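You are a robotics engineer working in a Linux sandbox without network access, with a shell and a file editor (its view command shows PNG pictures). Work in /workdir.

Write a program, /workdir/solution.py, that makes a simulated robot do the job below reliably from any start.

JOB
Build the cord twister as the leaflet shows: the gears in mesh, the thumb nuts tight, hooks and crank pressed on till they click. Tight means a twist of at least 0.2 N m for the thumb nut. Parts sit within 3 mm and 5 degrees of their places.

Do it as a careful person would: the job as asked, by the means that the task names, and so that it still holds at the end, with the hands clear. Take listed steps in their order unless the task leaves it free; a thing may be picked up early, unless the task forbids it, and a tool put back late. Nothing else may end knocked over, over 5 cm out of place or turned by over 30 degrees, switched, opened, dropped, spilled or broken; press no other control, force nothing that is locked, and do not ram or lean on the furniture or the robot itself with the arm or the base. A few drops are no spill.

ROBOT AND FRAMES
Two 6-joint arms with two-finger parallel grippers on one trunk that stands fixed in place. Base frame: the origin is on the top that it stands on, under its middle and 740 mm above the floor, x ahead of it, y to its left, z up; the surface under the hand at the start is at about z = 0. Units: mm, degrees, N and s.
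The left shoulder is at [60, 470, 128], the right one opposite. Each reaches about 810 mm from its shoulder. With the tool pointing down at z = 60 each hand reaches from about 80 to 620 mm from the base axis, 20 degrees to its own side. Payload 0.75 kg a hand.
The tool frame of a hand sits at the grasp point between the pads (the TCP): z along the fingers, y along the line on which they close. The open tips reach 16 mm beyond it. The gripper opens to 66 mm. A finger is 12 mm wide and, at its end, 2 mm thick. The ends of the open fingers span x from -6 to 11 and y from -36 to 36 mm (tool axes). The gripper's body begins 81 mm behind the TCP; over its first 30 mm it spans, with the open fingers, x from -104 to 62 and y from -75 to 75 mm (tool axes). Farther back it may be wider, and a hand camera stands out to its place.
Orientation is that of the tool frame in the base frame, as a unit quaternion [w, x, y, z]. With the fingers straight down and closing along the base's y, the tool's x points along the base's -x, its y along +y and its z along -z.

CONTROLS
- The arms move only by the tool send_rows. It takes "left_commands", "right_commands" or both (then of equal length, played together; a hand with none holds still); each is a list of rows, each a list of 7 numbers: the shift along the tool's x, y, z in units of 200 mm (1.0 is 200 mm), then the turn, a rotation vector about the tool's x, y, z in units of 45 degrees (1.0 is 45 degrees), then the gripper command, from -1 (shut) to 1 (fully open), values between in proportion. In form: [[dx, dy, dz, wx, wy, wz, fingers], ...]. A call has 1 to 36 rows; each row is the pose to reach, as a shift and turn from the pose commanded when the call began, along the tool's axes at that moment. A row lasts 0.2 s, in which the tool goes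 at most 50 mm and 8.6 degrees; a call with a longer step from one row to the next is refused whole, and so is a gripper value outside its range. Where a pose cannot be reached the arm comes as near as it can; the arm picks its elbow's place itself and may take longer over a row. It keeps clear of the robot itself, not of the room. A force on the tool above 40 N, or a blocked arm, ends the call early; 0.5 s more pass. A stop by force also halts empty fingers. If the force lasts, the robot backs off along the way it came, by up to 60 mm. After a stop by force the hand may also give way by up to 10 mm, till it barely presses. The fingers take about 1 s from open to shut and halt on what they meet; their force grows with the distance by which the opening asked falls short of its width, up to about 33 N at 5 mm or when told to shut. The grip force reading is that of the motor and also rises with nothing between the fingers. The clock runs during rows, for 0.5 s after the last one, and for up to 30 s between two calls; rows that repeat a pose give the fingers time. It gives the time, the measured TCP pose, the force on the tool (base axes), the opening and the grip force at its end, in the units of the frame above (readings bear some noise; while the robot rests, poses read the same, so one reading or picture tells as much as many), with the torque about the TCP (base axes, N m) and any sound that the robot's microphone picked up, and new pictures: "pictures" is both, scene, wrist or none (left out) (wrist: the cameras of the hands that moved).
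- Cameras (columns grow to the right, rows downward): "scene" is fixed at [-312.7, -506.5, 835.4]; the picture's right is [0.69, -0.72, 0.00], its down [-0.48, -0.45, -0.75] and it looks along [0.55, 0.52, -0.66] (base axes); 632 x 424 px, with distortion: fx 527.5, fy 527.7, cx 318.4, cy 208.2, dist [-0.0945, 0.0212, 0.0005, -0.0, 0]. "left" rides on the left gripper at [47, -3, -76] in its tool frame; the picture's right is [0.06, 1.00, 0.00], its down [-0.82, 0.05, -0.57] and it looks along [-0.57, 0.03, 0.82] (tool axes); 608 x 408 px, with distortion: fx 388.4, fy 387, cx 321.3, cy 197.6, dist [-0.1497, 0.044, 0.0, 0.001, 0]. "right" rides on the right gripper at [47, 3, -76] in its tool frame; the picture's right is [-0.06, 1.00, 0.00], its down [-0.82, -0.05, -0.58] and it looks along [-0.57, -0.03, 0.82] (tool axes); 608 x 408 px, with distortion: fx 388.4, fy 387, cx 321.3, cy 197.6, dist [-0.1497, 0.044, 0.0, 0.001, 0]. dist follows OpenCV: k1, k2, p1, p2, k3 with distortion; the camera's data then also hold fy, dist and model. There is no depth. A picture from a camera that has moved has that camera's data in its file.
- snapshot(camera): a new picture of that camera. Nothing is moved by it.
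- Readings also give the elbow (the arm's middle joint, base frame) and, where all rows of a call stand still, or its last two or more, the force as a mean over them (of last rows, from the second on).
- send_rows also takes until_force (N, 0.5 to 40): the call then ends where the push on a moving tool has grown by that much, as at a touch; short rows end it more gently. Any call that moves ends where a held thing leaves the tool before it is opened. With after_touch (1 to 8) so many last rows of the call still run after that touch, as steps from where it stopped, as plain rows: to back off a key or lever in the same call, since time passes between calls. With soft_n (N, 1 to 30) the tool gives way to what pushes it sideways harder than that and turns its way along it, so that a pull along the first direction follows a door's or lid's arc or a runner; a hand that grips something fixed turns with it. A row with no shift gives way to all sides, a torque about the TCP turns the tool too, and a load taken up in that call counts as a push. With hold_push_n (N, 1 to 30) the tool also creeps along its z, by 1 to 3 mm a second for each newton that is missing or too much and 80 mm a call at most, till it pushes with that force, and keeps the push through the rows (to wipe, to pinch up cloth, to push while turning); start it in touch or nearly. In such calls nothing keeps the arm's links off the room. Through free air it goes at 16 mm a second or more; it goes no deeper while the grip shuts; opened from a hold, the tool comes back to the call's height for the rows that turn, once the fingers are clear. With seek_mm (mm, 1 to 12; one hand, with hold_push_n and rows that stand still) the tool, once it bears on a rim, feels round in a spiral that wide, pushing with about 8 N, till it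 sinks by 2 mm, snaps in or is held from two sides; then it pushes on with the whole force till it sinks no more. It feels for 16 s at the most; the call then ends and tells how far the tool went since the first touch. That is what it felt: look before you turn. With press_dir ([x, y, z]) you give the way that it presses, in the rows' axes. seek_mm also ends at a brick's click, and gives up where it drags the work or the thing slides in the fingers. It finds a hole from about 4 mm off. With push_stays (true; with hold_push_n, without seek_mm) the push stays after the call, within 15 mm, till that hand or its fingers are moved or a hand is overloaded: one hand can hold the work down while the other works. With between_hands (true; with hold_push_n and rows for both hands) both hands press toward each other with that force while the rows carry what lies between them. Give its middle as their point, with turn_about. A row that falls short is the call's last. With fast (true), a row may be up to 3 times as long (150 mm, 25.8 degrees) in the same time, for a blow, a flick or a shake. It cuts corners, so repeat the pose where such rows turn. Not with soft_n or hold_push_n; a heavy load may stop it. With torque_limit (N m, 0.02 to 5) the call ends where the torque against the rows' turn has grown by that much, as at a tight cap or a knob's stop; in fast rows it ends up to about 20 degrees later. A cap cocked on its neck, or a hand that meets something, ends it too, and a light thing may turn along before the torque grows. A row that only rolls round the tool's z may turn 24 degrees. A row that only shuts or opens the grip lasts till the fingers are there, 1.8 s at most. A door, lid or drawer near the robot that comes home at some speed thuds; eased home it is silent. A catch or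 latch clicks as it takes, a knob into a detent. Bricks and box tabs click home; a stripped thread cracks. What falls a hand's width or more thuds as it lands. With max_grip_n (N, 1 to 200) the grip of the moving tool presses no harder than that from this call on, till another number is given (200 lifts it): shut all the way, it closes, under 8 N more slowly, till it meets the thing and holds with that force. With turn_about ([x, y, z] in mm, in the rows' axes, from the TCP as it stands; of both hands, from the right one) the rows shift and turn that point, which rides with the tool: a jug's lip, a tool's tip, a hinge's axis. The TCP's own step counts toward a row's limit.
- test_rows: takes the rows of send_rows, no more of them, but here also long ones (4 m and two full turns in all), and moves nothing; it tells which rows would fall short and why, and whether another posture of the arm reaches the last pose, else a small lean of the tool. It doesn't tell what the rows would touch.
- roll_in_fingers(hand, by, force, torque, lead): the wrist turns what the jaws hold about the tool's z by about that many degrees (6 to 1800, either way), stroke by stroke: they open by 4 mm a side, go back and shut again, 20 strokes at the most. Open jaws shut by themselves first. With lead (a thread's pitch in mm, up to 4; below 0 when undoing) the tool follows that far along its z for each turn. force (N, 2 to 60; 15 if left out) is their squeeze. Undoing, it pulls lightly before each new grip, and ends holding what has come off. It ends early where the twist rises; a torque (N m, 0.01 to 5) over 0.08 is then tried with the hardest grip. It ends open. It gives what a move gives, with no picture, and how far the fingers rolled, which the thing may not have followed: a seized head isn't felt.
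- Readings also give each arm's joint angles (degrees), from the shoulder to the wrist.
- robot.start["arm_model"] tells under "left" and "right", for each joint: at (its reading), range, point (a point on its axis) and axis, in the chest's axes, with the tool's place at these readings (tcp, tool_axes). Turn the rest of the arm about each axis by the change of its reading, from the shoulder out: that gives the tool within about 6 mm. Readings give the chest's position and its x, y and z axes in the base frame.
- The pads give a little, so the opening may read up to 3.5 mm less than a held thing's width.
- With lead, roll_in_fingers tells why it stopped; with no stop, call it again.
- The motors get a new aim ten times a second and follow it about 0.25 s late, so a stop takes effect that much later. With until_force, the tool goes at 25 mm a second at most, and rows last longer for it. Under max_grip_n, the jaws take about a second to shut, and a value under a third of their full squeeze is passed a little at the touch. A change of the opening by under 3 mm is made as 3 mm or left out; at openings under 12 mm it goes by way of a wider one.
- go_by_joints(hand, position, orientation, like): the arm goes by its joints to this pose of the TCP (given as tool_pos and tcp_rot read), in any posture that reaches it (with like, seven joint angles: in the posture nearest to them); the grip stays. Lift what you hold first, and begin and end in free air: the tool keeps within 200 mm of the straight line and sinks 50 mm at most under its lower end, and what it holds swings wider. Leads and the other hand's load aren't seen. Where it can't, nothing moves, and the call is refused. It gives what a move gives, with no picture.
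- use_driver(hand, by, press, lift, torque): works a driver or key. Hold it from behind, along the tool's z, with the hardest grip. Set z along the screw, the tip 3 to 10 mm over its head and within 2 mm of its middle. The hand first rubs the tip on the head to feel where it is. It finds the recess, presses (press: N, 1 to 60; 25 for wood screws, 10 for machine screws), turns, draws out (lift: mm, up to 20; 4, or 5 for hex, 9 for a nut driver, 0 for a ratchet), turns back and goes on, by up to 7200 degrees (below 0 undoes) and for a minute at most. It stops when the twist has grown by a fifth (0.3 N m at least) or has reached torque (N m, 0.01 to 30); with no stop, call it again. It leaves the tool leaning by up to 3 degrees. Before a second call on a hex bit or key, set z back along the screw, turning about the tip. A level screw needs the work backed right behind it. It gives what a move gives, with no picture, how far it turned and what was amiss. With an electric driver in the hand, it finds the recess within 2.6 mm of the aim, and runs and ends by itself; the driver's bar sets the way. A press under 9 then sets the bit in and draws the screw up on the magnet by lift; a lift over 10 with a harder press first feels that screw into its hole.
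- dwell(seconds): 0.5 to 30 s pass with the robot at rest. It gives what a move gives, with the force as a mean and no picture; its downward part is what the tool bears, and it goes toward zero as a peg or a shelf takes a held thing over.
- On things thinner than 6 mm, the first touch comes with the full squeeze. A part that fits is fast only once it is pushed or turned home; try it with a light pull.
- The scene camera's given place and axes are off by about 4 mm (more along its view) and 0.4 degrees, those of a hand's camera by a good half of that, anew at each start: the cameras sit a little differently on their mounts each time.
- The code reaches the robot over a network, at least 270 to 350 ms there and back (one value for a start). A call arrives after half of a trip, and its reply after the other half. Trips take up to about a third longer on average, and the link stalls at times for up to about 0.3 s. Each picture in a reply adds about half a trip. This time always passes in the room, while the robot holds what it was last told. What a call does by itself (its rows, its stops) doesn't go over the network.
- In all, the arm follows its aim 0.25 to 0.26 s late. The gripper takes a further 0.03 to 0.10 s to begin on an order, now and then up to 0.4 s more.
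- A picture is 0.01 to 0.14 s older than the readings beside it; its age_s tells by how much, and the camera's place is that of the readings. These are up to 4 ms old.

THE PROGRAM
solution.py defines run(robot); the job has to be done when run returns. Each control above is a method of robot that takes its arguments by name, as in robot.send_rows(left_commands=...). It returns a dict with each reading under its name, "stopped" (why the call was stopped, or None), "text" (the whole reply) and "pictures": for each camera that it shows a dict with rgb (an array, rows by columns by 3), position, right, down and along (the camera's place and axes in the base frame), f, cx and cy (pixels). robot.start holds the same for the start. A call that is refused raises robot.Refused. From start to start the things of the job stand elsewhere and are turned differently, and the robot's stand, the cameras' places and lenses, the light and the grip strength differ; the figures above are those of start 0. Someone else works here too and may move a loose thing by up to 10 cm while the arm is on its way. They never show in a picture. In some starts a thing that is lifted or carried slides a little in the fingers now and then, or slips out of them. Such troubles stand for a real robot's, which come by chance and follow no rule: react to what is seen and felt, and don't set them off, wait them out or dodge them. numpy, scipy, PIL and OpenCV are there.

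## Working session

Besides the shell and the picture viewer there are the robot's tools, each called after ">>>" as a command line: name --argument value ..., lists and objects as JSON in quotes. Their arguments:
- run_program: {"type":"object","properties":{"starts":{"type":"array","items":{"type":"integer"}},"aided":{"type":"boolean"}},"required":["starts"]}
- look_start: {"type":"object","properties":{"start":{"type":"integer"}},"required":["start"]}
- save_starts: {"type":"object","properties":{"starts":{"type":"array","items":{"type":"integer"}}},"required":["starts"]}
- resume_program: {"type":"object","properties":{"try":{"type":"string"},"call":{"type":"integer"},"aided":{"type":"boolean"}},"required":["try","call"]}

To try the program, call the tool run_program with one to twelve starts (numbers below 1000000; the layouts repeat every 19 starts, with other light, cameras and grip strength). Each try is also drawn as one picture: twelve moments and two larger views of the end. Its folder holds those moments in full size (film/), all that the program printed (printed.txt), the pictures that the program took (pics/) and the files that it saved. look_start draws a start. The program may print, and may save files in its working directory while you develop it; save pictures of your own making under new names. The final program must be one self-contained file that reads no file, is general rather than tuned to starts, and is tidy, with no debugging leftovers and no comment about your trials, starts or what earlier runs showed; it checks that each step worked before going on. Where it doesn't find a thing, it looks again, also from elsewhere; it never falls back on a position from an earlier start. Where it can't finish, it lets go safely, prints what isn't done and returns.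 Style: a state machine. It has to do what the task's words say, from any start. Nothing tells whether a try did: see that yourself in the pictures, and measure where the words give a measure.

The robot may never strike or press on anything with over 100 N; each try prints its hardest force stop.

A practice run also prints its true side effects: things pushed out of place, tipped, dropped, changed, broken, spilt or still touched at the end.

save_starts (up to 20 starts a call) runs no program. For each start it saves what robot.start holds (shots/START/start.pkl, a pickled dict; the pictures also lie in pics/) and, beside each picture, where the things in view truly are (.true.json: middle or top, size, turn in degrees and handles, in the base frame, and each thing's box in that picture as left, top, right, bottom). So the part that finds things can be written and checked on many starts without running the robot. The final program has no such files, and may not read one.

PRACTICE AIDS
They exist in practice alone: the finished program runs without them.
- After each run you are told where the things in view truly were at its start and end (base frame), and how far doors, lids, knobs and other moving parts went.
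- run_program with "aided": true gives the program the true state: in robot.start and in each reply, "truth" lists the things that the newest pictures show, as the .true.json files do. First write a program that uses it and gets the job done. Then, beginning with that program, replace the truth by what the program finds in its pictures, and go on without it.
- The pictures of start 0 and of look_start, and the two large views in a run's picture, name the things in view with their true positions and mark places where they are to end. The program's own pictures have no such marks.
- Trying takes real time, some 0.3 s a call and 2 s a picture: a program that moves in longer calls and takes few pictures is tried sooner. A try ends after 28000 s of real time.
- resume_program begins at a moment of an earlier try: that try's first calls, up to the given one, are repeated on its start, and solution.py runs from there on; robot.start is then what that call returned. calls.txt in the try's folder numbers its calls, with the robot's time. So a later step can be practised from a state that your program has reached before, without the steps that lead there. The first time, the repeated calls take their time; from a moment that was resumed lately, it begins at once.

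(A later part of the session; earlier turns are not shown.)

```bash
cd /workdir; cat src/e_things.py src/f_plan.py
```

```text
# ---------------------------------------------------------------------------
# Finding things
# ---------------------------------------------------------------------------


def standing(period=1.0, step=1.0):
    return [flat((0, 0, 0), yaw) for yaw in np.arange(0, period, step)]


def lying(anchor, height, rolls=(0,), step=15):
    """Poses of a part on its side that has its point anchor so high over the origin."""
    return [flat((0, 0, height), yaw) @ frame(rotation=turn(Y * 90)) @ flat((0, 0, 0), roll) @ frame(-np.array(anchor))
            for yaw in range(0, 360, step) for roll in rolls]


# How a kind of thing is given away by a patch of a tint (its size, height and fill), the poses in which it may
# rest about that patch, and how much of its outline has to be seen.
Look = collections.namedtuple("Look", "tint size height fill poses support")
LOOKS = {
    "peg board": Look("wood", 40, 8, 0.3, standing(360, 4), 0.6),
    "roll": Look("wood", 12, 40, 0.45, standing(), 0.45),
    "cover": Look("dark", 5, 15, 0.35, standing(360, 3), 0.65),
    "crank gear": Look("red", 14, 9, 0.5, standing(15, 3.75), 0.6),
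    "crank": Look("red", 4, 9, 0.3, lying((29.9, 0, 35), 8.5, (90, -90), 10), 0.55),
    "small gear": Look("yellow", 7, 9, 0.35, standing(30, 7.5), 0.6),
    "nut": Look("yellow", 7, 8, 0.35, standing(), 0.6),
    "sleeve": Look("dark", 5, 12, 0.35, standing(), 0.75),
    "middle gear": Look("busy", 20, 8, 0.1, standing(15, 3.75), 0.48),
    "hook": Look("steel", 6, 8, 0.2, lying((0, 0, 12), 8), 0.42),
}
TABLE = np.stack(np.meshgrid(np.arange(-40, 680, 2.0), np.arange(-440, 700, 2.0), [0.0], indexing="ij"), -1)[:, :, 0]


class Thing:
    def __init__(self, kind, pose, score=0.0):
        self.kind, self.pose, self.score = kind, pose, score

    @property
    def solids(self):
        return [solid.moved(self.pose) for solid in SHAPES[self.kind]]

    @property
    def middle(self):
        return apply(self.pose, middle_of(self.kind))

    @property
    def upright(self):
        return tilt_of(self.pose) < 20


def corners_of(solids):
    return np.vstack([solid.corners for solid in solids])


def middle_of(kind):
    corners = corners_of(SHAPES[kind])
    return (corners.min(0) + corners.max(0)) / 2


def spread_of(pose, doubts, about=(0, 0, 0)):
    """Doubts along and about outer axes through a point of a thing, as a covariance in the thing's own axes."""
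    axes = np.kron(np.eye(2), pose[:3, :3].T)
    axes[:3, 3:] = np.radians(np.cross(about, pose[:3, :3]).T)
    return axes @ np.diag(np.array(doubts, float) ** 2) @ axes.T


def patches(views, look, aside=None):
    """The places at which the views agree on a patch of the tint, the strongest first."""
    places, amount, seen = TABLE + Z * look.height, np.zeros(TABLE.shape[:2], np.float32), 0.0
    for index, view in enumerate(views):
        pixels = view.pixels(places)
        weight = view.clear(pixels) * np.float32(np.clip((520 - norm(places - view.eye)) / 200, 0, 1))
        if aside:
            weight *= ~view.lookup(aside[index], pixels)
        amount, seen = amount + weight * view.lookup(tint(view, look.tint), pixels), seen + weight
    share = amount / np.maximum(seen, 0.1)
    amount = cv2.GaussianBlur(share, (0, 0), look.size / 2)
    if look.tint == "steel":
        amount -= 1.5 * cv2.GaussianBlur(share, (0, 0), 2 * look.size)
    peaks = (amount == cv2.dilate(amount, np.ones((9, 9)))) & (amount > look.fill)
    found = []
    for place in TABLE[peaks][np.argsort(-amount[peaks])]:
        if all(norm(place - other) > max(10, look.size) for other in found):
            found.append(place)
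    return found


def best_views(views, points, count, aside=None):
    """The views that show some points best."""
    ranked = []
    for index, view in enumerate(views):
        pixels = view.pixels(points)
        shown = (view.clear(pixels) & ~view.lookup(aside[index], pixels) if aside else view.clear(pixels)).mean()
        distance = norm(points.mean(0) - view.eye)
        if shown > 0.45 and distance < 500:
            ranked.append((shown ** 3 / (distance + 100), view))
    return [view for _, view in sorted(ranked, key=lambda entry: -entry[0])[:count]]


def hook_poses(pose, ends):
    """A lying hook turned by each of ends, with its nose level or down and its loop at any roll."""
    body = flat(apply(pose, (0, 0, 8)), heading(pose[:, 2]))
    return [body @ flat((0, 0, rise), end) @ frame(rotation=turn(Y * tilt)) @ flat((0, 0, -8), roll) for end in ends
            for tilt, rise, rolls in ((90, 0, range(0, 360, 30)), (104, 1.7, (90, -90))) for roll in rolls]


def identify(kind, views, poses, reach, others=(), ends=(0, 180)):
    """The thing of this kind that best explains the views, from some poses slid by up to reach mm."""
    solids = SHAPES[kind]
    pose, _ = scan(views, HOOK_BODY if kind == "hook" else solids, poses, reach, others)
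    lean = 0.5 if tilt_of(pose) < 20 else 6
    if kind == "hook" and lean > 1:
        pose = Fit(views, HOOK_BODY[:1], pose, spread_of(pose, (3, 3, 1, 0.5, 0.5, 6), (0, 0, 8)), (4, 3), others).pose
        pose, _ = scan(views, solids, hook_poses(pose, ends), 2.5, others)
    pose = Fit(views, solids, pose, spread_of(pose, (3, 3, 1.5, lean, lean, 5), middle_of(kind)), (5, 3, 2), others).pose
    fits = [Fit([view], solids, pose, (1, 1, 1, 0.5, 0.5, 0.5), (3, 2), others) for view in views]
    return Thing(kind, pose, sum(fit.support * fit.count for fit in fits) / (sum(fit.count for fit in fits) + 1))


def clutter(place, views, explained):
    """The share of unexplained detail round a place."""
    around, rough = np.vstack([place + ring(radius, 0, 64) for radius in (28, 32, 36, 40)]), []
    for view in views:
        pixels = view.pixels(around)
        free = view.clear(pixels) & (view.lookup(cv2.dilate(np.uint8(view.covered(explained)), np.ones((9, 9))), pixels) == 0)
        rough += list(view.lookup(tint(view, "rough"), pixels)[free])
    return sum(rough) / (len(rough) + 1)


def find_things(views, wanted, fixed, known=(), where=lambda place: True):
    """Find so many things of each kind. The fixed solids and the known things are left aside."""
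    found, aside = [], [view.covered(fixed) for view in views]

    def set_aside(thing):
        solids = {"peg board": [], "cover": thing.solids[1:]}.get(thing.kind, thing.solids)
        for view, mask in zip(views, aside):
            mask |= cv2.dilate(np.uint8(view.covered(solids)), np.ones((5, 5))) > 0

    for thing in known:
        set_aside(thing)
    for kind, look in LOOKS.items():
        if not wanted.get(kind):
            continue
        boards = [thing for thing in (*known, *found) if thing.kind == "peg board"]
        candidates = []
        for place in [place for place in patches(views, look, aside) if where(place)][:8 + 2 * wanted[kind]]:
            poses = [shifted(pose, place) for pose in look.poses]
            near = [board for board in boards if np.all(abs(apply(inv(board.pose), place)[:2]) < (125, 55))]
            if any(np.all(abs(apply(inv(board.pose), place)[:2]) < (104, 34)) for board in near) and kind != "roll":
                poses += [shifted(pose, Z * 8) for pose in poses]
            chosen = best_views(views, place + ring(2 * look.size, look.height), 3, aside)
            if chosen:
                others = [solid for board in near for solid in board.solids]
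                thing = identify(kind, chosen, poses, 6 + 0.6 * look.size, others)
                if kind == "hook":
                    thing.score *= 1 - 2 * clutter(thing.middle, chosen, [*fixed, *others, *(
                        solid for other in (*known, *found) for solid in other.solids)])
                candidates.append(thing)
        count = 0
        for thing in sorted(candidates, key=lambda thing: -thing.score):
            rivals = [other for other in (*known, *found) if other.kind == kind or other.kind not in ("peg board", "cover")]
            if count < wanted[kind] and thing.score > look.support and all(
                    norm(thing.middle - other.middle) > 18 for other in rivals):
                found.append(thing)
                set_aside(thing)
                count += 1
    return found


def find_base(view):
    """The fit of the bare base, from the pattern of its brass washers, or None."""
    green, pins = tint(view, "green"), np.array([(*pin, 0) for pin in (MIDDLE_PIN, CRANK_PIN, *SMALL_PINS)])
    washers = np.array([place for place in patches([view], Look("yellow", 6, WASHER_TOP, 0.2, None, None))
                        if view.lookup(green, view.pixels(place + ring(15, PLATE_TOP))).mean() > 0.5])
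    plate = np.array([(x, y, PLATE_TOP) for x in np.linspace(-95, 95, 9) for y in np.linspace(-60, 60, 7)])
    guesses = []
    for one, other in itertools.combinations(washers, 2):
        for first, second in itertools.permutations(pins, 2):
            if abs(norm(other - one) / norm(second - first) - 1) < 0.2:
                pose = flat((one + other) / 2, heading(other - one) - heading(second - first)) @ frame(-(first + second) / 2)
                misses = norm(apply(pose, pins)[:, None] - washers).min(0)
                pixels = view.pixels(apply(pose, plate))
                greens = view.lookup(green, pixels)[view.clear(pixels)]
                guesses.append((np.maximum(0, 1 - misses / 12).sum() + 4 * greens.sum() / (len(greens) + 1), pose))
    guesses.sort(key=lambda guess: -guess[0])
    fits = [Fit([view], BASE, pose, (15, 15, 20, 5, 5, 5), (24, 16, 10, 6, 3, 2)) for _, pose in guesses[:3]]
    fits = [fit for fit in fits if fit.support > 0.7 and fit.count > 80]
    return max(fits, key=lambda fit: fit.support) if fits else None


def find_leaflet(views, fixed):
    """The leaflet's pose: where the rims of its prints are green inside and not outside. None if it is not seen."""
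    marks, signs = [], []
    for corners in LEAFLET_PRINTS:
        for start, end in zip(corners, np.roll(corners, -1, 0)):
            outwards = unit(end - start)[::-1] * (-1, 1)
            for share, sign in itertools.product((0.25, 0.75), (1, -1)):
                marks.append((0, *(start + (end - start) * share - 6 * sign * outwards)))
                signs.append(sign)
    marks = apply(LEAFLET_FACE, marks)
    places = np.stack(np.meshgrid(np.arange(420, 680, 6.0), np.arange(-200, 500, 6.0), [0.0]), -1).reshape(-1, 1, 3)
    greens = [(view, tint(view, "green") & ~view.covered(fixed)) for view in views if view.camera[0, 2] > 0.35][:6]
    best, best_score = None, 0.3
    for yaw in range(-18, 19, 3):
        points, amount, seen = places + apply(flat((0, 0, 0), yaw), marks), 0.0, 0.3
        for view, green in greens:
            pixels = view.pixels(points)
            amount, seen = amount + view.lookup(green, pixels) * view.clear(pixels), seen + view.clear(pixels)
        score = np.broadcast_to(amount / seen, points.shape[:2]) @ signs / (len(signs) / 2)
        if score.max() > best_score:
            best, best_score = flat(places[score.argmax(), 0], yaw), score.max()
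    return best

# ---------------------------------------------------------------------------
# Room for the hand: grips and ways that keep clear of everything known
# ---------------------------------------------------------------------------

HOME = {"left": np.array([270.0, 330.0, 0.0]), "right": np.array([270.0, -300.0, 0.0])}
PARKED = {"left": frame((260, 450, 200), DOWN), "right": frame((270, -420, 220), DOWN)}
FINGER_POINTS = np.array([(x, y, TIP_Z - up) for up in (0, 3, 6, 10, 15, 21, 28, 37, 47, 58)
                          for x in np.linspace(-1.9 - 0.245 * up, 8.1 + 0.21 * up, 4) for y in (0, 1.8 + 0.4 * up)])
BODY_POINTS = np.array([(x, y, -81) for x in np.linspace(-104, 62, 11) for y in np.linspace(-75, 75, 9)]
                       + [(x, y, z) for x in (-104, -20, 62) for y in (-75, 0, 75) for z in (-111,)]
                       + [(x, y, -60) for x in (-26, 26) for y in (-62, -30, 30, 62)]
                       + [point for z in (-160, -230) for point in ring(58, z, 8)])


class Room:
    """A map of heights over the table, widened by a little and by more."""

    CORNER, SIZE = np.array([-250, -800]), (1100, 1700)

    def __init__(self, solids):
        heights = np.zeros(self.SIZE, np.float32)
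        for solid in sorted(solids, key=lambda solid: solid.corners[:, 2].max()):
            polygon = cv2.convexHull(np.int32(np.round((solid.corners[:, :2] - self.CORNER)[:, ::-1])))
            cv2.fillConvexPoly(heights, polygon, float(solid.corners[:, 2].max()))
        self.tight = cv2.dilate(heights, np.ones((3, 3)))
        self.loose = cv2.dilate(heights, np.ones((13, 13)))

    def above(self, points, heights):
        cells = np.clip(np.round(points[:, :2] - self.CORNER).astype(int), 0, np.array(self.SIZE) - 1)
        return (points[:, 2] - heights[cells[:, 0], cells[:, 1]]).min()

    def free(self, thing, margin=14):
        """Whether there is bare table under and round a thing."""
        corners = corners_of(thing.solids)[:, :2] - self.CORNER
        low, high = np.int32(corners.min(0) - margin), np.int32(corners.max(0) + margin)
        mask = np.zeros(high - low, np.uint8)
        polygon = cv2.convexHull(np.int32(corners - low)[:, ::-1].copy())
        cv2.fillConvexPoly(mask, polygon, 1)
        cv2.polylines(mask, [polygon], True, 1, 2 * margin)
        return not self.tight[low[0]:high[0], low[1]:high[1]][mask > 0].any()

    def clearance(self, pose, opening, loosely=False, load=()):
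        """How far the hand, and the points of a load, are above what stands under them."""
        fingers = apply(pose, np.vstack([*pair(FINGER_POINTS, opening), *load]))
        return min(self.above(fingers, self.loose if loosely else self.tight),
                   self.above(apply(pose, BODY_POINTS), self.loose) - 4)


def strain(arm, pose):
    """How awkward a pose is for an arm: 0 well inside its joints' ranges, None outside."""
    joints = arm.solve(pose)
    if not within_limits(joints):
        return None
    spare = np.minimum(joints - JOINT_LOW, JOINT_HIGH - joints)
    return np.maximum(0, 1 - spare / (20, 10, 25, 40, 20, 25)).sum()


def raised(arm, pose, height):
    """The pose lifted to a height, drawn towards the arm's home as far as it takes to be reached."""
    lifted = shifted(pose, Z * max(0, height - pose[2, 3]))
    inwards = unit((HOME[arm.side] - pose[:3, 3]) * (1, 1, 0))
    return next((shifted(lifted, inwards * way) for way in range(0, 160, 10)
                 if arm.reaches(shifted(lifted, inwards * way))), lifted)


def route(arm, goal, room, load=(), pace=30.0):
    """Joint readings of a way up, across and down to a goal."""
    start, best, best_gap = arm.pose, None, -np.inf
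    if norm((goal - start)[:2, 3]) < 25 and norm(step_between(start, goal)[3:]) < 8:
        return arm.line(goal, pace=pace)
    for height, detour in itertools.product((125, 175, 230), ((0, 0), (0.6, 0), (0, 0.6), (0.6, 0.6), (1, 1))):
        ends = [raised(arm, start, height), raised(arm, goal, height)]
        vias = [shifted(end, (HOME[arm.side] - end[:3, 3]) * (share, share, 0)) for end, share in zip(ends, detour) if share]
        stops = [arm.solve(pose) for pose in (ends[0], *vias, ends[1])]
        if any(joints is None for joints in stops):
            continue
        across = [joints for legs in zip(stops, stops[1:]) for joints in arm.swing(*legs, pace)]
        poses = [true_pose(arm.side, joints, arm.errors) for joints in across]
        gaps = [min(room.clearance(pose, arm.opening, True, load), pose[2, 3] - 70) for pose in poses]
        gap = min(gaps) - min(12, gaps[0], gaps[-1])
        if gap > best_gap:
            best, best_gap = arm.line(ends[0], start, pace) + across + arm.line(goal, ends[1], pace), gap
        if gap > -1:
            break
    if best is None or best_gap < -12:
        raise Trouble("no clear way for the arm")
    return best


# Where a part is held: its width there, the height in it that the fingertips stay above when it stands, and the
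# point of it that is taken when it lies.
Hold = collections.namedtuple("Hold", "width floor point")
HOLDS = {
    "middle gear": Hold(24, 10.0, (0, 0, 16)), "crank gear": Hold(24, 10.0, (0, 0, 16)),
    "small gear": Hold(20, 10.0, (0, 0, 16)), "sleeve": Hold(16, 12.0, (0, 0, 16)), "cover": Hold(20, 7.0, (0, 0, 12)),
    "nut": Hold(26, 4.0, (0, 0, 8)), "hook": Hold(16, 3.0, (0, 0, 8.5)), "crank": Hold(16, 25.0, (29.9, 0, 35)),
}
TIPS = np.array([(-1.9, 0, TIP_Z), (8.1, 0, TIP_Z)])


def pad_of(kind):
    return np.array([0.0 if kind == "nut" else PAD_X, 0, 12.5])


def grip_on(thing, yaw, pitch, rise=0.0):
    """The tool pose that holds a thing. The yaw of a lying one counts from its bore's direction."""
    hold, pad = HOLDS[thing.kind], pad_of(thing.kind)
    rotation = hand_turn(yaw if thing.upright else heading(thing.pose[:, 2]) + yaw, pitch)
    dip = -((TIPS - pad) @ rotation.T)[:, 2].min()
    if thing.upright:
        point = apply(thing.pose, (*hold.point[:2], hold.floor + dip))
    else:
        point = apply(thing.pose, hold.point) + Z * min(0, dip + 2 - hold.width / 2)
    return frame(point + Z * rise - rotation @ pad, rotation)


def grip_choices(thing):
    """Ways to take a thing, as (cost, yaw, pitch, rise)."""
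    if thing.upright:
        return [(abs(pitch) / 12, yaw, pitch, 0.0) for pitch in (0, 15, -15, 30, -30) for yaw in range(0, 360, 15)]
    return [(abs(pitch) / 25 + rise / 2, yaw, pitch, rise) for yaw in (0, 180) for pitch in (0, 20, -20, 35, -35)
            for rise in (0, 2.5, 5)] + [(3 + abs(pitch - 50) / 10, 180, pitch, 0.0) for pitch in (50, 46, 54)]


def fitness(arm, pose, room, width, lift=45):
    """The cost of having the open hand at a pose and the opening to use there, or None if it cannot be there."""
    cost = strain(arm, pose)
    if cost is None or not arm.reaches(shifted(pose, Z * lift)):
        return None
    for penalty, opening, loosely in ((0, width + 14, True), (1, width + 14, False), (2, width + 7, False)):
        if room.clearance(pose, opening, loosely) > 0.4:
            return cost + penalty, opening
    return None
```

```bash
cd /workdir; cat src/g_job.py
```

```text
# ---------------------------------------------------------------------------
# The job, as a state machine
# ---------------------------------------------------------------------------

# A step of the leaflet: the part, its place on the base, the height at which its bore meets the pin, and its seat.
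Step = collections.namedtuple("Step", "kind place entry seat")
STEPS = ([Step("middle gear", MIDDLE_PIN, PIN_TOP, WASHER_TOP), Step("crank gear", CRANK_PIN, PIN_TOP, WASHER_TOP)]
         + [Step("small gear", pin, PIN_TOP, WASHER_TOP) for pin in SMALL_PINS]
         + [Step("sleeve", post, POST_TOP, PLATE_TOP) for post in POSTS]
         + [Step("cover", MIDDLE_PIN, POST_TOP, COVER_FOOT)]
         + [Step("nut", post, POST_TOP, COVER_TOP) for post in POSTS]
         + [Step("hook", pin, SHAFT_TOP, SHAFT_SHOULDER) for pin in SMALL_PINS]
         + [Step("crank", CRANK_PIN, SHAFT_TOP, SHAFT_SHOULDER)])
TEETH = {"middle gear": 24, "crank gear": 24, "small gear": 12}

# Where the hands look from (x, y, yaw), and how they view the base (distance, yaw, angle from the vertical).
LOOKOUTS = {"left": [(300, 560, 0), (300, 380, 0), (300, 200, 0), (300, 40, 0), (330, 60, -170), (330, 200, -170),
                     (330, 380, -170), (340, 540, 165), (230, 300, 90), (400, 380, 90), (400, 500, -90),
                     (400, 230, -90), (200, 350, -90)],
            "right": [(300, -230, 0), (300, -60, 0), (330, -60, 170), (330, -230, 170), (170, -280, 90), (420, -280, 90)]}
BASE_VIEWS = {"left": [(400, -50, 45), (260, -40, 30), (240, -50, 60), (260, 40, 30), (250, 90, 20), (260, -10, 10),
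                       (260, -120, 10), (240, -170, 25), (300, -90, 40)],
              "right": [(300, 70, 40), (400, 60, 45), (450, 90, 50), (380, 30, 40), (280, 70, 55), (380, 110, 50)]}


def viewpoint(target, distance, yaw, slant):
    """The tool pose from which the hand's camera looks at a target."""
    rotation = hand_turn(yaw, slant - 35)
    return frame(np.asarray(target, float) - rotation @ (distance * np.array([-0.57, 0, 0.82]) + (47, 0, -76)), rotation)


class Job:
    def __init__(self, robot):
        self.robot = robot
        self.left, self.right = Arm(robot, "left"), Arm(robot, "right")
        self.arm = self.left
        self.base = self.leaflet = self.part = self.in_hand = None
        self.shots, self.things, self.built = [], [], []

    # What is known of the table

    @property
    def step(self):
        return STEPS[len(self.built)]

    def fixed(self):
        solids = list(ROBOT)
        if self.base is not None:
            solids += [solid.moved(self.base) for solid in BASE + self.mounted()]
        for y in (-100, 150, 400) if self.leaflet is None else (None,):
            solids += [solid.moved(flat((485, y, 0)) if y else self.leaflet) for solid in LEAFLET]
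        return solids

    def mounted(self):
        """The solids of the parts that are built in, in the base's frame."""
        return [solid for thing in self.built for solid in thing.solids]

    def room(self):
        return Room(self.fixed() + [solid for thing in self.things if thing is not self.part for solid in thing.solids])

    def load(self):
        if self.in_hand is None:
            return []
        corners = corners_of(SHAPES[self.part.kind])
        if self.part.kind == "cover":
            corners = np.linspace(*np.linspace(corners[[0, 4]], corners[[2, 6]], 12, axis=1), 16).reshape(-1, 3)
        return [apply(self.in_hand, corners)]

    # Moves

    def use(self, arm):
        """Make this the working arm, with the other one out of its way."""
        for other in (self.left, self.right):
            if other is not arm and norm((other.pose - PARKED[other.side])[:3, 3]) > 30:
                other.follow(route(other, PARKED[other.side], self.room()))
        self.arm = arm

    def travel(self, goal, picture=False):
        pace = 35.0 if self.in_hand is None else 22.0
        self.arm.follow(route(self.arm, goal, self.room(), self.load(), pace), picture)

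    def view_from(self, poses):
        """Take a picture from each of the poses that the working arm can get to."""
        room, shots = self.room(), []
        for pose in poses:
            if self.arm.reaches(pose) and pose[2, 3] > 90 and room.clearance(pose, WIDE, True) > 15:
                self.arm.opening = WIDE
                self.travel(pose, picture=True)
                shots.append(self.arm.look())
        return shots

    def descend(self, goal, heights=(10, 4, 0)):
        """Come down to a pose in short moves, each of which takes out what the last one left."""
        for height in heights:
            self.arm.go(shifted(goal, Z * height), pace=12)
        self.arm.settle(shifted(goal, Z * heights[-1]))

    # States: each returns the next one

    def survey(self):
        sightings = []
        for arm in (self.left, self.right):
            self.use(arm)
            self.shots += self.view_from(frame((x, y, 190), hand_turn(yaw)) for x, y, yaw in LOOKOUTS[arm.side])
            if self.base is None:
                fits = [fit for fit in map(find_base, self.shots) if fit]
                if not fits:
                    raise Trouble("the base is not to be seen")
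                self.base = max(fits, key=lambda fit: fit.count).pose
                self.base = flat(self.base[:3, 3] * (1, 1, 0), heading(self.base[:, 0]))
            self.shots += self.view_from(viewpoint(self.base[:3, 3] + Z * 10, *view) for view in BASE_VIEWS[arm.side])
        for shot in self.shots:
            fit = find_base(shot)
            if fit and norm((fit.pose - self.base)[:3, 3]) < 60:
                sightings.append((shot, inv(shot.tool) @ fit.pose, fit.evidence))
        self.base = calibrate([self.left, self.right], sightings, self.base)
        for shot in self.shots:
            shot.refresh()
        self.leaflet = find_leaflet(self.shots, [solid.moved(self.base) for solid in BASE])
        wanted = collections.Counter([step.kind for step in STEPS] + ["peg board", "roll"])
        self.things = find_things(self.shots, wanted, self.fixed())
        return self.choose

    def choose(self):
        if len(self.built) == len(STEPS):
            return None
        parts = [thing for thing in self.things if thing.kind == self.step.kind]
        if not parts:
            raise Trouble(f"no {self.step.kind} is to be seen")
        self.part = min(parts, key=lambda thing: norm(thing.middle - HOME["left"]))
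        return self.plan

    def seats(self):
        """The poses that the part of this step may have on the base, in the base's frame."""
        step = self.step
        yaws = np.arange(0, 360, 15.0)
        if step.kind == "cover":
            yaws = [0.0]
        elif step.kind in TEETH and self.built:
            contact, pitch = heading(step.place - MIDDLE_PIN), 360 / TEETH[step.kind]
            lead = (heading(self.built[0].pose[:, 0]) - contact) / 15
            yaws = contact + 180 + pitch * (0.5 - lead + np.arange(TEETH[step.kind]))
        return [flat((*step.place, step.seat), yaw) for yaw in yaws]

    def placing(self, in_hand, room):
        """The cost, the seat and the opening of the best way to build the part in from this hold, or None."""
        ways = []
        for seat in self.seats():
            tool = self.base @ seat @ inv(in_hand)
            fit = tilt_of(tool) > 134 and fitness(self.left, tool, room, HOLDS[self.part.kind].width, 60)
            if fit:
                ways.append((fit[0] + abs(self.left.solve(tool)[5]) / 400, seat, fit[1]))
        return min(ways, key=lambda way: way[0], default=None)

    def grips(self, arm, thing, room):
        """The ways in which an arm can take a thing, as (cost, choice, opening), the best first."""
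        ways = []
        for cost, *choice in grip_choices(thing):
            tool = grip_on(thing, *choice)
            fit = fitness(arm, tool, room, HOLDS[thing.kind].width)
            if fit:
                ways.append((cost + fit[0] + abs(arm.solve(tool)[5]) / 400, choice, fit[1]))
        return sorted(ways, key=lambda way: way[0])

    def final_grip(self, thing, room):
        """The best grip of the left hand on a thing from which it can be built in, or None."""
        for cost, choice, opening in self.grips(self.left, thing, room):
            in_hand = inv(grip_on(thing, *choice)) @ thing.pose
            if thing.kind == "nut" and choice[1]:
                continue
            if self.placing(in_hand, room):
                return cost, choice, opening
        return None

    def plan(self):
        room = self.room()
        grip = self.final_grip(self.part, room)
        if grip:
            self.choice, self.opening, self.goal = grip[1], grip[2], None
            self.use(self.left)
            return self.locate
        spots = [np.array([x, y, 0.0]) for x in range(110, 400, 25) for y in range(-80, 480, 25)]
        spots.sort(key=lambda spot: norm(spot - (240, 330, 0)))
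        ways = [(arm, self.grips(arm, self.part, room)[:12]) for arm in (self.left, self.right)]
        rest = self.part.pose.copy()
        rest[:3, 3] -= self.part.middle * (1, 1, 0) + Z * corners_of(self.part.solids)[:, 2].min()
        outline = apply(rest, np.vstack([corners_of(SHAPES[self.part.kind])]))
        for final, spot in itertools.product((True, False), spots):
            for yaw in range(0, 360, 30):
                moved = Thing(self.part.kind, flat(spot, yaw) @ rest)
                if not room.free(moved):
                    continue
                for arm, grips in ways:
                    for _, choice, opening in grips:
                        tool = moved.pose @ inv(self.part.pose) @ grip_on(self.part, *choice)
                        if (final or arm is self.right) and fitness(arm, tool, room, HOLDS[moved.kind].width):
                            if self.final_grip(moved, room) if final else self.grips(self.left, moved, room):
                                self.choice, self.opening, self.goal = choice, opening, moved.pose
                                self.use(arm)
                                return self.locate
                            break
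        raise Trouble(f"the {self.part.kind} cannot be taken")

    def relook(self, shots, reach, ends):
        """Measure the part anew; tells whether it lies about as it was thought to."""
        others = [solid for thing in self.things if thing is not self.part and norm(thing.middle - self.part.middle) < 150
                  for solid in thing.solids]
        kind, pose = self.part.kind, self.part.pose
        about = frame(self.part.middle)
        turns = np.arange(0, 360 / TEETH[kind], 90 / TEETH[kind]) if kind in TEETH else (0,) if self.part.upright else (-12, -6, 0, 6, 12)
        thing = identify(kind, shots, [about @ flat((0, 0, 0), angle) @ inv(about) @ pose for angle in turns], reach, others, ends)
        self.note("relook", shots, thing)
        if thing.score < LOOKS[kind].support:
            raise Trouble(f"the {kind} is not where it was")
        change = step_between(grip_on(self.part, *self.choice), grip_on(thing, *self.choice))
        self.part.pose = thing.pose
        return norm(change[:3]) < reach + 3 and norm(change[3:]) < 20

    def locate(self):
        arm, room, (_, pitch, _) = self.arm, self.room(), self.choice
        tool = grip_on(self.part, *self.choice)
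        yaw = heading(np.cross(tool[:3, 1], Z))
        poses = [shifted(tool, Z * 55)] if pitch <= 0 and self.part.upright else []
        poses += [viewpoint(apply(tool, pad_of(self.part.kind)), distance, yaw + aside, 35 + share * pitch)
                  for aside in (0, 45, -45, 90, -90, 180) for share in (0.4, 0) for distance in (165, 210)]
        arm.opening = WIDE
        pose = next((pose for pose in poses if arm.reaches(pose) and room.clearance(pose, WIDE, True) > 5), None)
        if pose is None:
            raise Trouble(f"the {self.part.kind} cannot be looked at")
        self.travel(pose, picture=True)
        self.shots = [arm.look()]
        return self.grasp if self.relook(self.shots, 10, (0, 180)) else self.plan

    def grasp(self):
        arm, part = self.arm, self.part
        arm.opening = self.opening
        self.travel(shifted(grip_on(part, *self.choice), Z * 36))
        arm.go(shifted(grip_on(part, *self.choice), Z * 12), picture=True)
        if not self.relook([*self.shots, arm.look()], 3, (0,)):
            raise Trouble(f"the {part.kind} has moved")
        self.descend(grip_on(part, *self.choice), (5, 0))
        tool = arm.pose
        arm.grip(SHUT)
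        self.note("gripped", arm.gap)
        if not -4.5 < arm.gap - HOLDS[part.kind].width < 2:
            raise Trouble(f"the {part.kind} is not in the fingers")
        self.in_hand = inv(tool) @ part.pose
        self.in_hand[1, 3] -= apply(self.in_hand, HOLDS[part.kind].point)[1]
        arm.go(shifted(tool, Z * 40), pace=12, picture=True)
        self.measure_hold(arm.look())
        return self.carry if self.goal is None else self.put_down

    def measure_hold(self, shot):
        kind = self.part.kind
        spread = spread_of(self.in_hand, (1, 0.4, 1, 1, 3, 2), apply(inv(self.in_hand), pad_of(kind)))
        fit = Fit([shot], SHAPES[kind], shot.tool @ self.in_hand, spread, (8, 5, 3, 2))
        self.note("hold", shot, fit, self.in_hand)
        if fit.support > 0.4:
            self.in_hand = inv(shot.tool) @ fit.pose

    def measure_base(self, shot, spread=(1, 1, 0.7, 0.15, 0.15, 0.4)):
        held = [] if self.in_hand is None else [solid.moved(shot.tool @ self.in_hand) for solid in SHAPES[self.part.kind]]
        marks, others = BASE, held + [solid.moved(self.base) for solid in self.mounted()]
        if any(thing.kind == "cover" for thing in self.built):
            marks, others = [solid for solid in BASE + self.mounted() if solid.paint and solid.corners[:, 2].max() > 40], held
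        fit = Fit([shot], marks, self.base, spread, (10, 6, 3, 2), others)
        self.note("base", shot, fit, others, marks)
        return fit.pose if fit.support > 0.5 and fit.count > 30 else self.base

    def put_down(self):
        arm, part = self.arm, self.part
        self.travel(shifted(self.goal @ inv(self.in_hand), Z * 30), picture=True)
        self.measure_hold(arm.look())
        tool = self.goal @ inv(self.in_hand)
        arm.go(shifted(tool, Z * 4), pace=10)
        arm.go(shifted(tool, -Z * 0.7), pace=4)
        part.pose = shifted(self.goal, (arm.pose - tool)[:3, 3] * (1, 1, 0))
        self.let_go(self.opening)
        return self.plan

    def let_go(self, opening):
        self.arm.grip(opening)
        self.in_hand = None
        self.arm.go(shifted(self.arm.pose, Z * 45), pace=15)

    def carry(self):
        arm, step = self.arm, self.step
        way = self.placing(self.in_hand, self.room())
        if not way:
            raise Trouble(f"the {step.kind} cannot be set in from this hold")
        _, self.seat, self.opening = way
        self.travel(self.tool_at(self.base, step.entry + 22), picture=True)
        self.measure_hold(arm.look())
        self.local_base = self.measure_base(arm.look())
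        return self.insert

    def tool_at(self, base, height):
        """The tool pose that has the part over its seat at this height."""
        return base @ shifted(self.seat, Z * (height - self.step.seat)) @ inv(self.in_hand)

    def part_place(self):
        return (inv(self.local_base) @ self.arm.pose @ self.in_hand)[:3, 3] - (*self.step.place, 0)

    def insert(self):
        arm, step = self.arm, self.step
        self.descend(self.tool_at(self.local_base, step.entry + 1.5))
        self.note("over", self.part_place())
        for height in (step.entry - 4, step.seat + 3, step.seat - 1)[:2 if step.kind == 'nut' else 3]:
            arm.go(self.tool_at(self.local_base, height), pace=6)
            self.note("down", height, self.part_place())
        if step.kind == "nut":
            self.nut, self.in_hand = arm.pose @ self.in_hand, None
            arm.roll(165 - arm.joints[5], torque_limit=0.2)
            return self.screw
        self.let_go(self.opening)
        return self.check

    def find_nut(self):
        shot = self.arm.look()
        guess = frame(self.nut[:3, 3])
        pose, _ = scan([shot], SHAPES["nut"], [guess], 8)
        fit = Fit([shot], SHAPES["nut"], pose, (2, 2, 2, 0.3, 0.3, 0.01), (8, 5, 3, 2))
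        self.note("nut", shot, fit)
        if fit.support < 0.5:
            raise Trouble("the nut is not on its post")
        self.nut = fit.pose

    def regrip_nut(self):
        arm = self.arm
        arm.grip(38)
        arm.roll(-165 - arm.joints[5], picture=True)
        self.find_nut()
        rotation = hand_turn(heading(-arm.pose[:, 0]))
        goal = frame(self.nut[:3, 3] + Z * 5 - rotation @ (0, 0, TIP_Z), rotation)
        miss = step_between(arm.pose, goal)
        if norm(miss[2:5]) > 1.2 or norm(miss[:2]) > 2.5:
            arm.go(shifted(goal, Z * 4), pace=6)
            arm.go(goal, pace=6)
        arm.settle(goal)
        arm.grip(SHUT)
        self.note("shut", step_between(goal, arm.pose), arm.gap)
        if arm.gap < 21:
            raise Trouble("the nut is not in the fingers")

    def screw(self):
        arm = self.arm
        self.regrip_nut()
        arm.roll(330, torque_limit=0.2)
        return self.tighten if arm.reply["stopped"] else self.screw

    def tighten(self):
        arm, twists = self.arm, [0.0]
        self.regrip_nut()
        while len(twists) < 22 and not (max(twists) > 0.33 and twists[-1] < max(twists) - 0.13):
            arm.roll(4, 2.1)
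            twists.append(arm.reply["left_torque"][2])
        self.note("twists", twists)
        if max(twists) < 0.33:
            return self.screw
        self.let_go(38)
        return self.check

    def check(self):
        step = self.step
        self.arm.opening = WIDE
        shot = self.view_from([viewpoint(self.base[:3, 3] + Z * 10, 230, heading(self.base[:3, 3] - SHOULDER["left"]), 25)])[0]
        self.things.remove(self.part)
        self.built.append(Thing(step.kind, self.seat))
        base = self.measure_base(shot, (3, 3, 0.7, 0.15, 0.15, 2))
        self.base = flat(base[:3, 3] * (1, 1, 0), heading(base[:, 0]))
        for thing in self.built:
            if thing.kind in TEETH and len(self.built) < 6 or thing is self.built[-1]:
                others = [solid.moved(base) for other in self.built if other is not thing for solid in other.solids]
                turns = np.arange(0, 360 / TEETH[thing.kind], 90 / TEETH[thing.kind]) if thing.kind in TEETH else (0,)
                pose, _ = scan([shot], SHAPES[thing.kind], [base @ thing.pose @ flat((0, 0, 0), angle) for angle in turns], 0.8, others)
                fit = Fit([shot], SHAPES[thing.kind], pose, (0.4, 0.4, 3, 1, 1, 4), (4, 3, 2), others)
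                self.note("built", shot, fit, thing, base)
                thing.pose = flat(thing.pose[:3, 3], heading((inv(base) @ fit.pose)[:, 0]))
        self.part = None
        return self.choose

    def note(self, *words):
        pass
```

```bash
cd /workdir; cat dev/devhead.py; echo ------; cat dev/e6.py; echo -----; cat dev/e5.py; echo ----; cat dv.py; echo ----; cat tmp/n.py tmp/v.py tmp/cmp.py tmp/det.py; ls runs; df -h /workdir; du -sh runs
```

```text
import pickle as _pickle, time as _time, traceback as _tb, copy as _copy
np.set_printoptions(suppress=True, linewidth=200, precision=2)


class Rec:
    def __init__(s, r):
        s.r = r; s.start = r.start; s.log = [dict(name='start', args={}, o=r.start)]; s.Refused = r.Refused

    def __getattr__(s, n):
        def f(**k):
            o = getattr(s.r, n)(**k); s.log.append(dict(name=n, args=k, o=o)); return o
        return f

    def save(s):
        log = []
        for e in s.log:
            o = dict(e['o'])
            if o.get('pictures'): o['pictures'] = {k: dict(p, rgb=cv2.imencode('.png', p['rgb'])[1]) for k, p in o['pictures'].items()}
            log.append(dict(e, o=o))
        _pickle.dump(log, open('log.pkl', 'wb'))


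def _overlay(v, solids, pose, others=(), crop=None, scale=1, text=''):
    im = np.clip(v.image, 0, 255).astype(np.uint8)
    if scale != 1: im = cv2.resize(im, None, fx=scale, fy=scale, interpolation=cv2.INTER_CUBIC)
    P = outline(v, solids, pose, others)[0]
    for u in v.pixels(apply(pose, P)): cv2.circle(im, tuple(int(x) for x in ((u + 0.5) * scale - 0.5) * 16), 8, (0, 255, 255), -1, cv2.LINE_AA, 4)
    im = im[::-1, ::-1].copy(); cv2.putText(im, str(text), (3, 14), 0, 0.45, (255, 0, 255), 1)
    return im


class Dev(Job):
    out = None; count = 0; quiet = False
    def say(s, *w):
        t = ' '.join(str(x) for x in w); n = len(s.robot.log) - 1
        Dev.out.write('%d %s\n' % (n + s.offset, t)); Dev.out.flush()

    def pic(s, im):
        Dev.count += 1
        cv2.imwrite('n%03d.jpg' % Dev.count, im[..., ::-1], [1, 88]); return 'n%03d' % Dev.count

    def note(s, what, *w):
        if what == 'relook':
            shots, t = w; d = step_between(s.part.pose, t.pose)
            s.say(' relook', t.kind, '%.2f' % t.score, t.middle, 'moved', t.middle - s.part.middle, 'tilt %.1f' % tilt_of(t.pose), s.pic(_overlay(shots[-1], SHAPES[t.kind], t.pose, text='relook %.2f' % t.score)))
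        elif what == 'hold':
            shot, f, old = w; new = inv(shot.tool) @ f.pose; c = frame(apply(inv(old), pad_of(s.part.kind)))
            s.say(' hold %.2f n%d' % (f.support, f.count), step_between(old @ c, new @ c), 'sd', np.sqrt(np.diag(f.doubt)), 'gap', s.arm.gap, s.pic(_overlay(shot, SHAPES[s.part.kind], f.pose, text='hold %.2f' % f.support)))
        elif what == 'base':
            shot, f, others, marks = w
            s.say(' base %.2f n%d' % (f.support, f.count), f.step, s.pic(_overlay(shot, marks, f.pose, others, text='base %.2f' % f.support)))
        elif what == 'nut':
            shot, f = w
            s.say(' nut %.2f' % f.support, f.pose[:3, 3], 'in tool', (inv(shot.tool) @ f.pose)[:3, 3], s.pic(_overlay(shot, SHAPES['nut'], f.pose)))
        elif what == 'built':
            shot, f, t, base = w
            s.say(' built', t.kind, '%.2f n%d' % (f.support, f.count), step_between(t.pose, inv(base) @ f.pose))
        else:
            s.say(' ' + what, *w)

    def dump(s, name):
        d = dict(s.__dict__); d.pop('robot'); d['shots'] = []
        arms = {}
        for k in ('left', 'right'):
            a = dict(d.pop(k).__dict__); a.pop('robot'); a.pop('reply'); arms[k] = a
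        d['arm'] = s.arm.side
        enc = lambda t: None if t is None else dict(t.__dict__)
        d['part'] = s.things.index(s.part) if s.part in s.things else None
        d['things'] = [enc(t) for t in s.things]; d['built'] = [enc(t) for t in s.built]
        d = {k: v for k, v in d.items() if not callable(v)}
        _pickle.dump((d, arms, name), open('state_%d.pkl' % (len(s.robot.log) - 1 + s.offset), 'wb'))
        o = [e['o'] for e in s.robot.log if 'left_tool_pos' in e['o']][-1]
        print(len(s.robot.log) - 1 + s.offset, o['time'], *o['left_tool_pos'], *o['right_tool_pos'], file=open('sigs.txt', 'a'))

    @classmethod
    def load_state(cls, robot, path):
        d, arms, name = _pickle.load(open(path, 'rb')); s = cls.__new__(cls); s.__dict__.update(d); s.robot = robot
        for k in arms:
            a = Arm.__new__(Arm); a.__dict__.update(arms[k]); a.robot = robot; a.read(dict(robot.start, pictures={})); setattr(s, k, a)
        def dec(x):
            t = Thing.__new__(Thing); t.__dict__.update(x); return t
        s.arm = getattr(s, d['arm']); s.things = [dec(x) for x in d['things']]; s.built = [dec(x) for x in d['built']]
        s.part = None if d['part'] is None else s.things[d['part']]
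        s.offset = int(path.split('_')[-1].split('.')[0])
        return s, getattr(s, name)


def _find_state(o):
    import glob
    sig = np.r_[o['time'], o['left_tool_pos'], o['right_tool_pos']]; best = []
    for f in sorted(glob.glob('/workdir/runs/*/sigs.txt')):
        for l in open(f):
            v = np.array(l.split(), float); best.append((norm((v[1:] - sig) * np.r_[0.02, np.ones(6)]), f.replace('sigs.txt', 'state_%d.pkl' % v[0])))
    d, f = min(best); print('resume', f[14:], round(d, 2)); return f


def drive(robot, resume=None, stop=lambda job, state: False, then=None):
    robot = Rec(robot); Dev.out = open('notes.txt', 'w')
    try:
        if robot.start['time'] > 0: job, state = Dev.load_state(robot, _find_state(robot.start)); state = getattr(job, resume) if resume else state
        else:
            job = Dev(robot); job.offset = 0; state = job.survey
        while state and not stop(job, state.__name__):
            job.dump(state.__name__); t0 = _time.process_time()
            job.say(state.__name__.upper(), job.arm.side, job.part.kind if job.part else '', 't=%.0f' % robot.log[-1]['o'].get('time', 0))
            name = state.__name__; state = state()
            if name == 'survey': job.say(' things', [(t.kind, t.middle.round().tolist(), round(float(t.score), 2)) for t in job.things], job.left.errors, job.right.errors)
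            if name == 'plan': job.say(' choice', job.arm.side, job.choice, job.opening, None if job.goal is None else job.goal[:3, 3], 'cpu %.1f' % (_time.process_time() - t0))
        if state: job.dump(state.__name__)
        if then: then(job)
        print('built', len(job.built), 'calls', len(robot.log))
    except Exception:
        print(_tb.format_exc()[-600:]); Dev.out.write(_tb.format_exc())
    finally:
        robot.save(); Dev.out.close()
------
def tr(job, *names): return [(t['centre'], t['tilt'], t['yaw'], t['foot_top_z']) for t in job.arm.reply.get('truth', []) if t['name'] in names and t['centre'][2] > 25]
def then(job):
    arm = job.arm
    job.let_go(38)
    job.check()
    for k in (1, 2): job.built.append(Thing('nut', flat((*POSTS[k], COVER_TOP))))
    state = job.choose
    while state.__name__ != 'insert':
        job.dump(state.__name__); job.say(state.__name__.upper()); state = state()
        if state.__name__ == 'locate': job.say(job.arm.side, job.choice, job.opening, job.goal)
    job.dump('insert')
    step = job.step
    job.say('tool tilt', 180 - tilt_of(job.tool_at(job.local_base, 50)), arm.joints)
    job.descend(job.tool_at(job.local_base, step.entry + 1.5))
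    job.note("over", job.part_place())
    for height in (52, 49, 46, 43, 40, 37, 34, 31, 28):
        arm.go(job.tool_at(job.local_base, height), pace=6, picture=True)
        job.note("down", height, job.part_place(), arm.reply['left_ft_force'], tr(job, 'cord hook'), arm.reply.get('sound'), arm.gap)
        job.measure_hold(arm.look()) if height in (46, 37) else 0
        if arm.reply.get('sound'): job.say(arm.reply['text'][-300:]); break
    arm.go(job.tool_at(job.local_base, job.part_place()[2]), pace=6)
    job.let_go(job.opening)
    job.check()
def run(robot):
    drive(robot, stop=lambda job, state: True, then=then)
-----
def then(job):
    arm = job.arm
    def yaw(): return [(t['yaw'], t['centre'][2]) for t in arm.reply.get('truth', []) if t['name'] in ('thumb nut',) and t['centre'][2] > 20]
    def take(x, up, j6=-160):
        arm.grip(38); arm.go(shifted(arm.pose, Z * 4), pace=6); arm.roll(j6 - arm.joints[5], picture=True); job.find_nut()
        rotation = hand_turn(heading(-arm.pose[:, 0]))
        goal = frame(job.nut[:3, 3] + Z * max(up, 3) - rotation @ (x, 0, TIP_Z), rotation)
        arm.go(shifted(goal, Z * 4), pace=6); arm.go(goal, pace=6); arm.settle(goal)
        if up < 3: arm.go(shifted(goal, Z * (up - 3)), pace=6)
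        arm.grip(SHUT, picture=True)
        s = arm.look(); f = Fit([s], SHAPES['nut'], job.nut, (2, 2, 2, 0.3, 0.3, 0.01), (8, 5, 3, 2))
        job.say('take', x, up, (inv(s.tool) @ f.pose)[:3, 3], arm.gap, yaw())
    def steps(n, d, every=4):
        out = []
        for k in range(n):
            arm.roll(d, abs(d) / 2 + 0.01, picture=k % every == every - 1); out.append('%.2f' % arm.reply['left_torque'][2] + (str(yaw()) + 'g%.1f F%.0f\n   ' % (arm.gap, arm.reply['left_ft_force'][2]) if k % every == every - 1 else ''))
            if arm.reply.get('sound'): out.append(arm.reply['sound'])
        job.say('   ', *out)
    take(0.7, 5); steps(24, 4, 8)
    take(0.7, 5, 100); steps(24, -4, 8)
    take(0.7, -4); steps(64, 5, 8)
    take(0.7, 5); steps(16, 4, 8)
    take(0.7, 5, 160); steps(64, -5, 8)
def run(robot):
    drive(robot, stop=lambda job, state: True, then=then)
----
import sys,pickle,json,glob,time
sys.path.insert(0,'/workdir')
from core import *
import core
from PIL import Image
np.set_printoptions(suppress=True,linewidth=200,precision=2)
def given(p):
    R=np.array([p['right'],p['down'],p['along']]).T;u,_,v=np.linalg.svd(R);return frame(p['position'],u@v)
def tool(o,h):
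    q=o[h+'_tcp_rot'];return frame(o[h+'_tool_pos'],Rotation.from_quat([*q[1:],q[0]]).as_matrix())
def load(run):
    L=pickle.load(open(f'/workdir/runs/{run}/log.pkl','rb'))
    for e in L:
        for p in (e['o'].get('pictures') or {}).values():
            if p['rgb'].ndim<3: p['rgb']=cv2.imdecode(p['rgb'],1)
    return L
def sheet(ims,out='/workdir/tmp/a.png',cols=3,scale=1):
    ims=[cv2.resize(i,None,fx=scale,fy=scale,interpolation=cv2.INTER_CUBIC if scale>1 else cv2.INTER_AREA) if scale!=1 else i for i in ims]
    H=max(i.shape[0] for i in ims);W=max(i.shape[1] for i in ims)
    ims=[np.pad(i,((0,H-i.shape[0]),(0,W-i.shape[1]),(0,0))) for i in ims]
    while len(ims)%cols: ims.append(ims[0]*0)
    Image.fromarray(np.vstack([np.hstack(ims[i:i+cols]) for i in range(0,len(ims),cols)])).save(out)
def lab(im,t):
    im=np.ascontiguousarray(im);cv2.putText(im,str(t),(3,14),0,0.45,(255,0,255),1);return im
def overlay(v,solids,pose,others=(),crop=None,scale=2,text='',gain=1):
    im=np.clip(v.image*gain,0,255).astype(np.uint8);im=cv2.resize(im,None,fx=scale,fy=scale,interpolation=cv2.INTER_CUBIC if scale>1 else cv2.INTER_AREA)
    P,n,pa,w=outline(v,solids,pose,others);uv=v.pixels(apply(pose,P))
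    for u in uv: cv2.circle(im,tuple(np.int32(((u+0.5)*scale-0.5)*16)),8,(0,255,255),-1,cv2.LINE_AA,4)
    if crop:
        c=v.pixels(apply(pose,np.vstack([s.corners for s in solids])));c=(c.min(0)+c.max(0))/2*scale;k=int(crop*scale/2)
        im=np.pad(im,((k,k),(k,k),(0,0)));c=np.clip(np.int32(c),0,[im.shape[1]-2*k,im.shape[0]-2*k]);im=im[c[1]:c[1]+2*k,c[0]:c[0]+2*k]
    return lab(im[::-1,::-1].copy(),text)
from scipy.spatial import cKDTree
def shapefit(items,build,g,gprior,reaches=(6,4,3,2,2),verbose=True):
    """items: [views, guess, spread, extra]; build(g,extra)->solids"""
    g=np.array(g,float);g0=g.copy();gp=np.array(gprior,float);poses=[it[1] for it in items]
    for k,reach in enumerate(reaches):
        S=np.diag(1/gp**2);b=(g-g0)/gp**2;rs=[];fits=[]
        for it in items:
            f=Fit(it[0],build(g,it[3]),it[1],it[2],reaches=(20,12,8,5,3,2) if len(it)<5 else it[4]);fits.append(f)
            A=[];B=[];r=[]
            for v in it[0]:
                P,n,pa,w=outline(v,build(g,it[3]),f.pose);uv=v.pixels(apply(f.pose,P));off,ok=find_edges(v,uv,n,pa,reach);P,n,uv,off=P[ok],n[ok],uv[ok],off[ok]
                A.append(np.array([((v.pixels(apply(f.pose@frame(e[:3],turn(e[3:])),P))-uv)*n).sum(1)/0.01 for e in np.eye(6)*0.01]).T);r.append(-off);Bs=[]
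                for e in np.eye(len(g))*0.05:
                    P2,n2,_,_=outline(v,build(g+e,it[3]),f.pose);u2=v.pixels(apply(f.pose,P2));d,j=cKDTree(u2).query(uv)
                    Bs.append(np.where((d<1)&((n2[j]*n).sum(1)>0.97),((u2[j]-uv)*n).sum(1),0)/0.05)
                B.append(np.array(Bs).T)
            A,B,r=np.vstack(A),np.vstack(B),np.concatenate(r);w=1/(1+(r/max(reach/3,.6))**2);rs.append(r);A=A*w[:,None];B=B*w[:,None];r=r*w
            Pi=np.diag(1/np.array(it[2],float)**2);Hi=np.linalg.inv(A.T@A+Pi);S+=B.T@B-B.T@A@Hi@A.T@B;b+=B.T@r-B.T@A@Hi@(A.T@r+Pi@f.step)
        g=g-np.linalg.solve(S,b)
    if verbose: print(g,'+-',np.sqrt(np.diag(np.linalg.inv(S))),'med',np.median(abs(np.concatenate(rs))).round(2),'support',np.array([f.support for f in fits]))
    return g,fits

class Fake:
    def __init__(s,start): s.start=start
def shots006(st):
    """calibrated shots of an exploration run"""
    sys.path.insert(0,'/workdir/tmp');from cal import find_base
    L=load(f'006_start{st}');r=Fake(L[0]['o']);arms=[Arm(r,'left'),Arm(r,'right')];S=[];sight=[];B=None
    for i,e in enumerate(L):
        if not e.get('tag') or not e['o'].get('pictures'): continue
        a=arms[e['h']=='right'];a.read(e['o']);s=a.look();s.i=i;s.tag=e['tag'];s.truth=e['o'].get('truth',[]);S.append(s)
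        if s.tag=='base':
            f=find_base(s)
            if f and f.support>.7: sight.append((s,inv(s.tool)@f.pose,f.evidence));B=f.pose
    B=calibrate(arms,sight,B)
    for s in S: s.refresh()
    return arms,S,B
----
from dv import *
run=sys.argv[1];run=sorted(glob.glob('runs/*'))[-1][5:] if run=='last' else run
ims=[cv2.imread(f'runs/{run}/n{int(i):03d}.jpg')[...,::-1] for i in sys.argv[2:]]
sheet(ims,cols=2 if len(ims)<5 else 3,scale=1 if len(ims)<5 else 0.8)
from dv import *
run=sys.argv[1];L=load(run);ims=[]
for i in sys.argv[2:]:
    for k,p in L[int(i)]['o']['pictures'].items():
        if int(i) or k=='scene': ims.append(lab(p['rgb'].copy() if k=='scene' else p['rgb'][::-1,::-1].copy(),i))
sheet(ims,cols=2 if len(ims)<5 else 3,scale=1 if len(ims)<5 else 0.8)
from dv import *
import re
NAMES={'twister base':'base','middle gear':'middle gear','crank gear':'crank gear','small gear':'small gear','spacer sleeve':'sleeve','cover plate':'cover','thumb nut':'nut','cord hook':'hook','hand crank':'crank','peg board':'peg board','display roll':'roll'}
def truths(L,n=41):
    T=[]
    for e in L[:n]:
        for t in e['o'].get('truth',[]) or []:
            m=np.array(t['centre'])
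            if not any(t['name']==u['name'] and norm(m-np.array(u['centre']))<8 for u in T): T.append(t)
    return T
if __name__=='__main__':
  for run in sys.argv[1:]:
    L=pickle.load(open(f'runs/{run}/log.pkl','rb'));line=[l for l in open(f'runs/{run}/notes.txt') if ' things ' in l][0]
    n=int(line.split()[0]);F=eval(line[line.index('[('):line.index(')]')+2]);T=[t for t in truths(L,n+1) if t['name'] in NAMES and t['name']!='twister base']
    out=[];used=set()
    for t in T:
        m=np.array(t['centre']);c=[(norm((np.array(f[1])-m)[:2]),i) for i,f in enumerate(F) if f[0]==NAMES[t['name']]]
        d,i=min(c) if c else (999,0)
        if d<20: used.add(i)
        else: out.append('MISS %s %s'%(NAMES[t['name']],m))
    out+=['FALSE %s'%(f,) for i,f in enumerate(F) if i not in used]
    print(run,len(T),out)
import sys; sys.path.insert(0,'/workdir')
from dv import *
NAME={'spacer sleeve':'sleeve','thumb nut':'nut','cord hook':'hook','hand crank':'crank','cover plate':'cover','display roll':'roll'}
lay=pickle.load(open('tmp/layouts.pkl','rb'));ims=[]
for st in map(int,sys.argv[1:]):
    arms,S,B=shots006(st);t0=time.time();S=[s for s in S if s.tag in('survey','base')]
    fixed=[x.moved(B) for x in BASE]+ROBOT;Lf=find_leaflet(S,fixed);print(st,'leaflet',Lf[:2,3],heading(Lf[:,0]),time.time()-t0);fixed+=[x.moved(Lf) for x in LEAFLET]
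    W={k:(5 if k in('small gear','nut','sleeve','hook') else 2) for k in LOOKS}
    T=find_things(S,W,fixed)
    for t in T:
        c=t.middle;d=min([(norm(c[:2]-x['centre'][:2]),c[2]-x['centre'][2],x['tilt']) for x in lay[st] if NAME.get(x['name'],x['name'])==t.kind]+[(999,0,0)])
        if t.kind=='hook': print('  ',t.kind,c.round(),'%.2f'%t.score,'d %.1f dz %.1f tilt %d/%d'%(*d,tilt_of(t.pose)))
        if t.kind in('hook','crank') or d[0]>12:
            for s in best_views(S,corners_of(t.solids),2): ims.append(overlay(s,SHAPES[t.kind],t.pose,crop=82,scale=2,text='%d %s %.2f'%(st,t.kind,t.score)))
    print(st,time.time()-t0)
sheet(ims,f'tmp/det{sys.argv[1]}.png',cols=10)
002_start1
003_start0
004_start0
004_start19
004_start38
005_start0
006_start10
006_start14
006_start18
006_start3
006_start9
007_start14
007_start3
007_start9
008_start3
008_start9
009_start3
009_start9
010_start3
011_start3
012_start3
013_start3
014_start0
014_start1
014_start2
014_start4
014_start5
014_start6
014_start7
014_start8
015_start3
016_start3
017_start3
018_start3
019_start3
020_start3
021_start3
022_start3
023_start3
024_start3
025_start3
026_start3
027_start3
Filesystem      Size  Used Avail Use% Mounted on
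/dev/vda        252G  3.7G   78G   5% /
1.2G	runs
```

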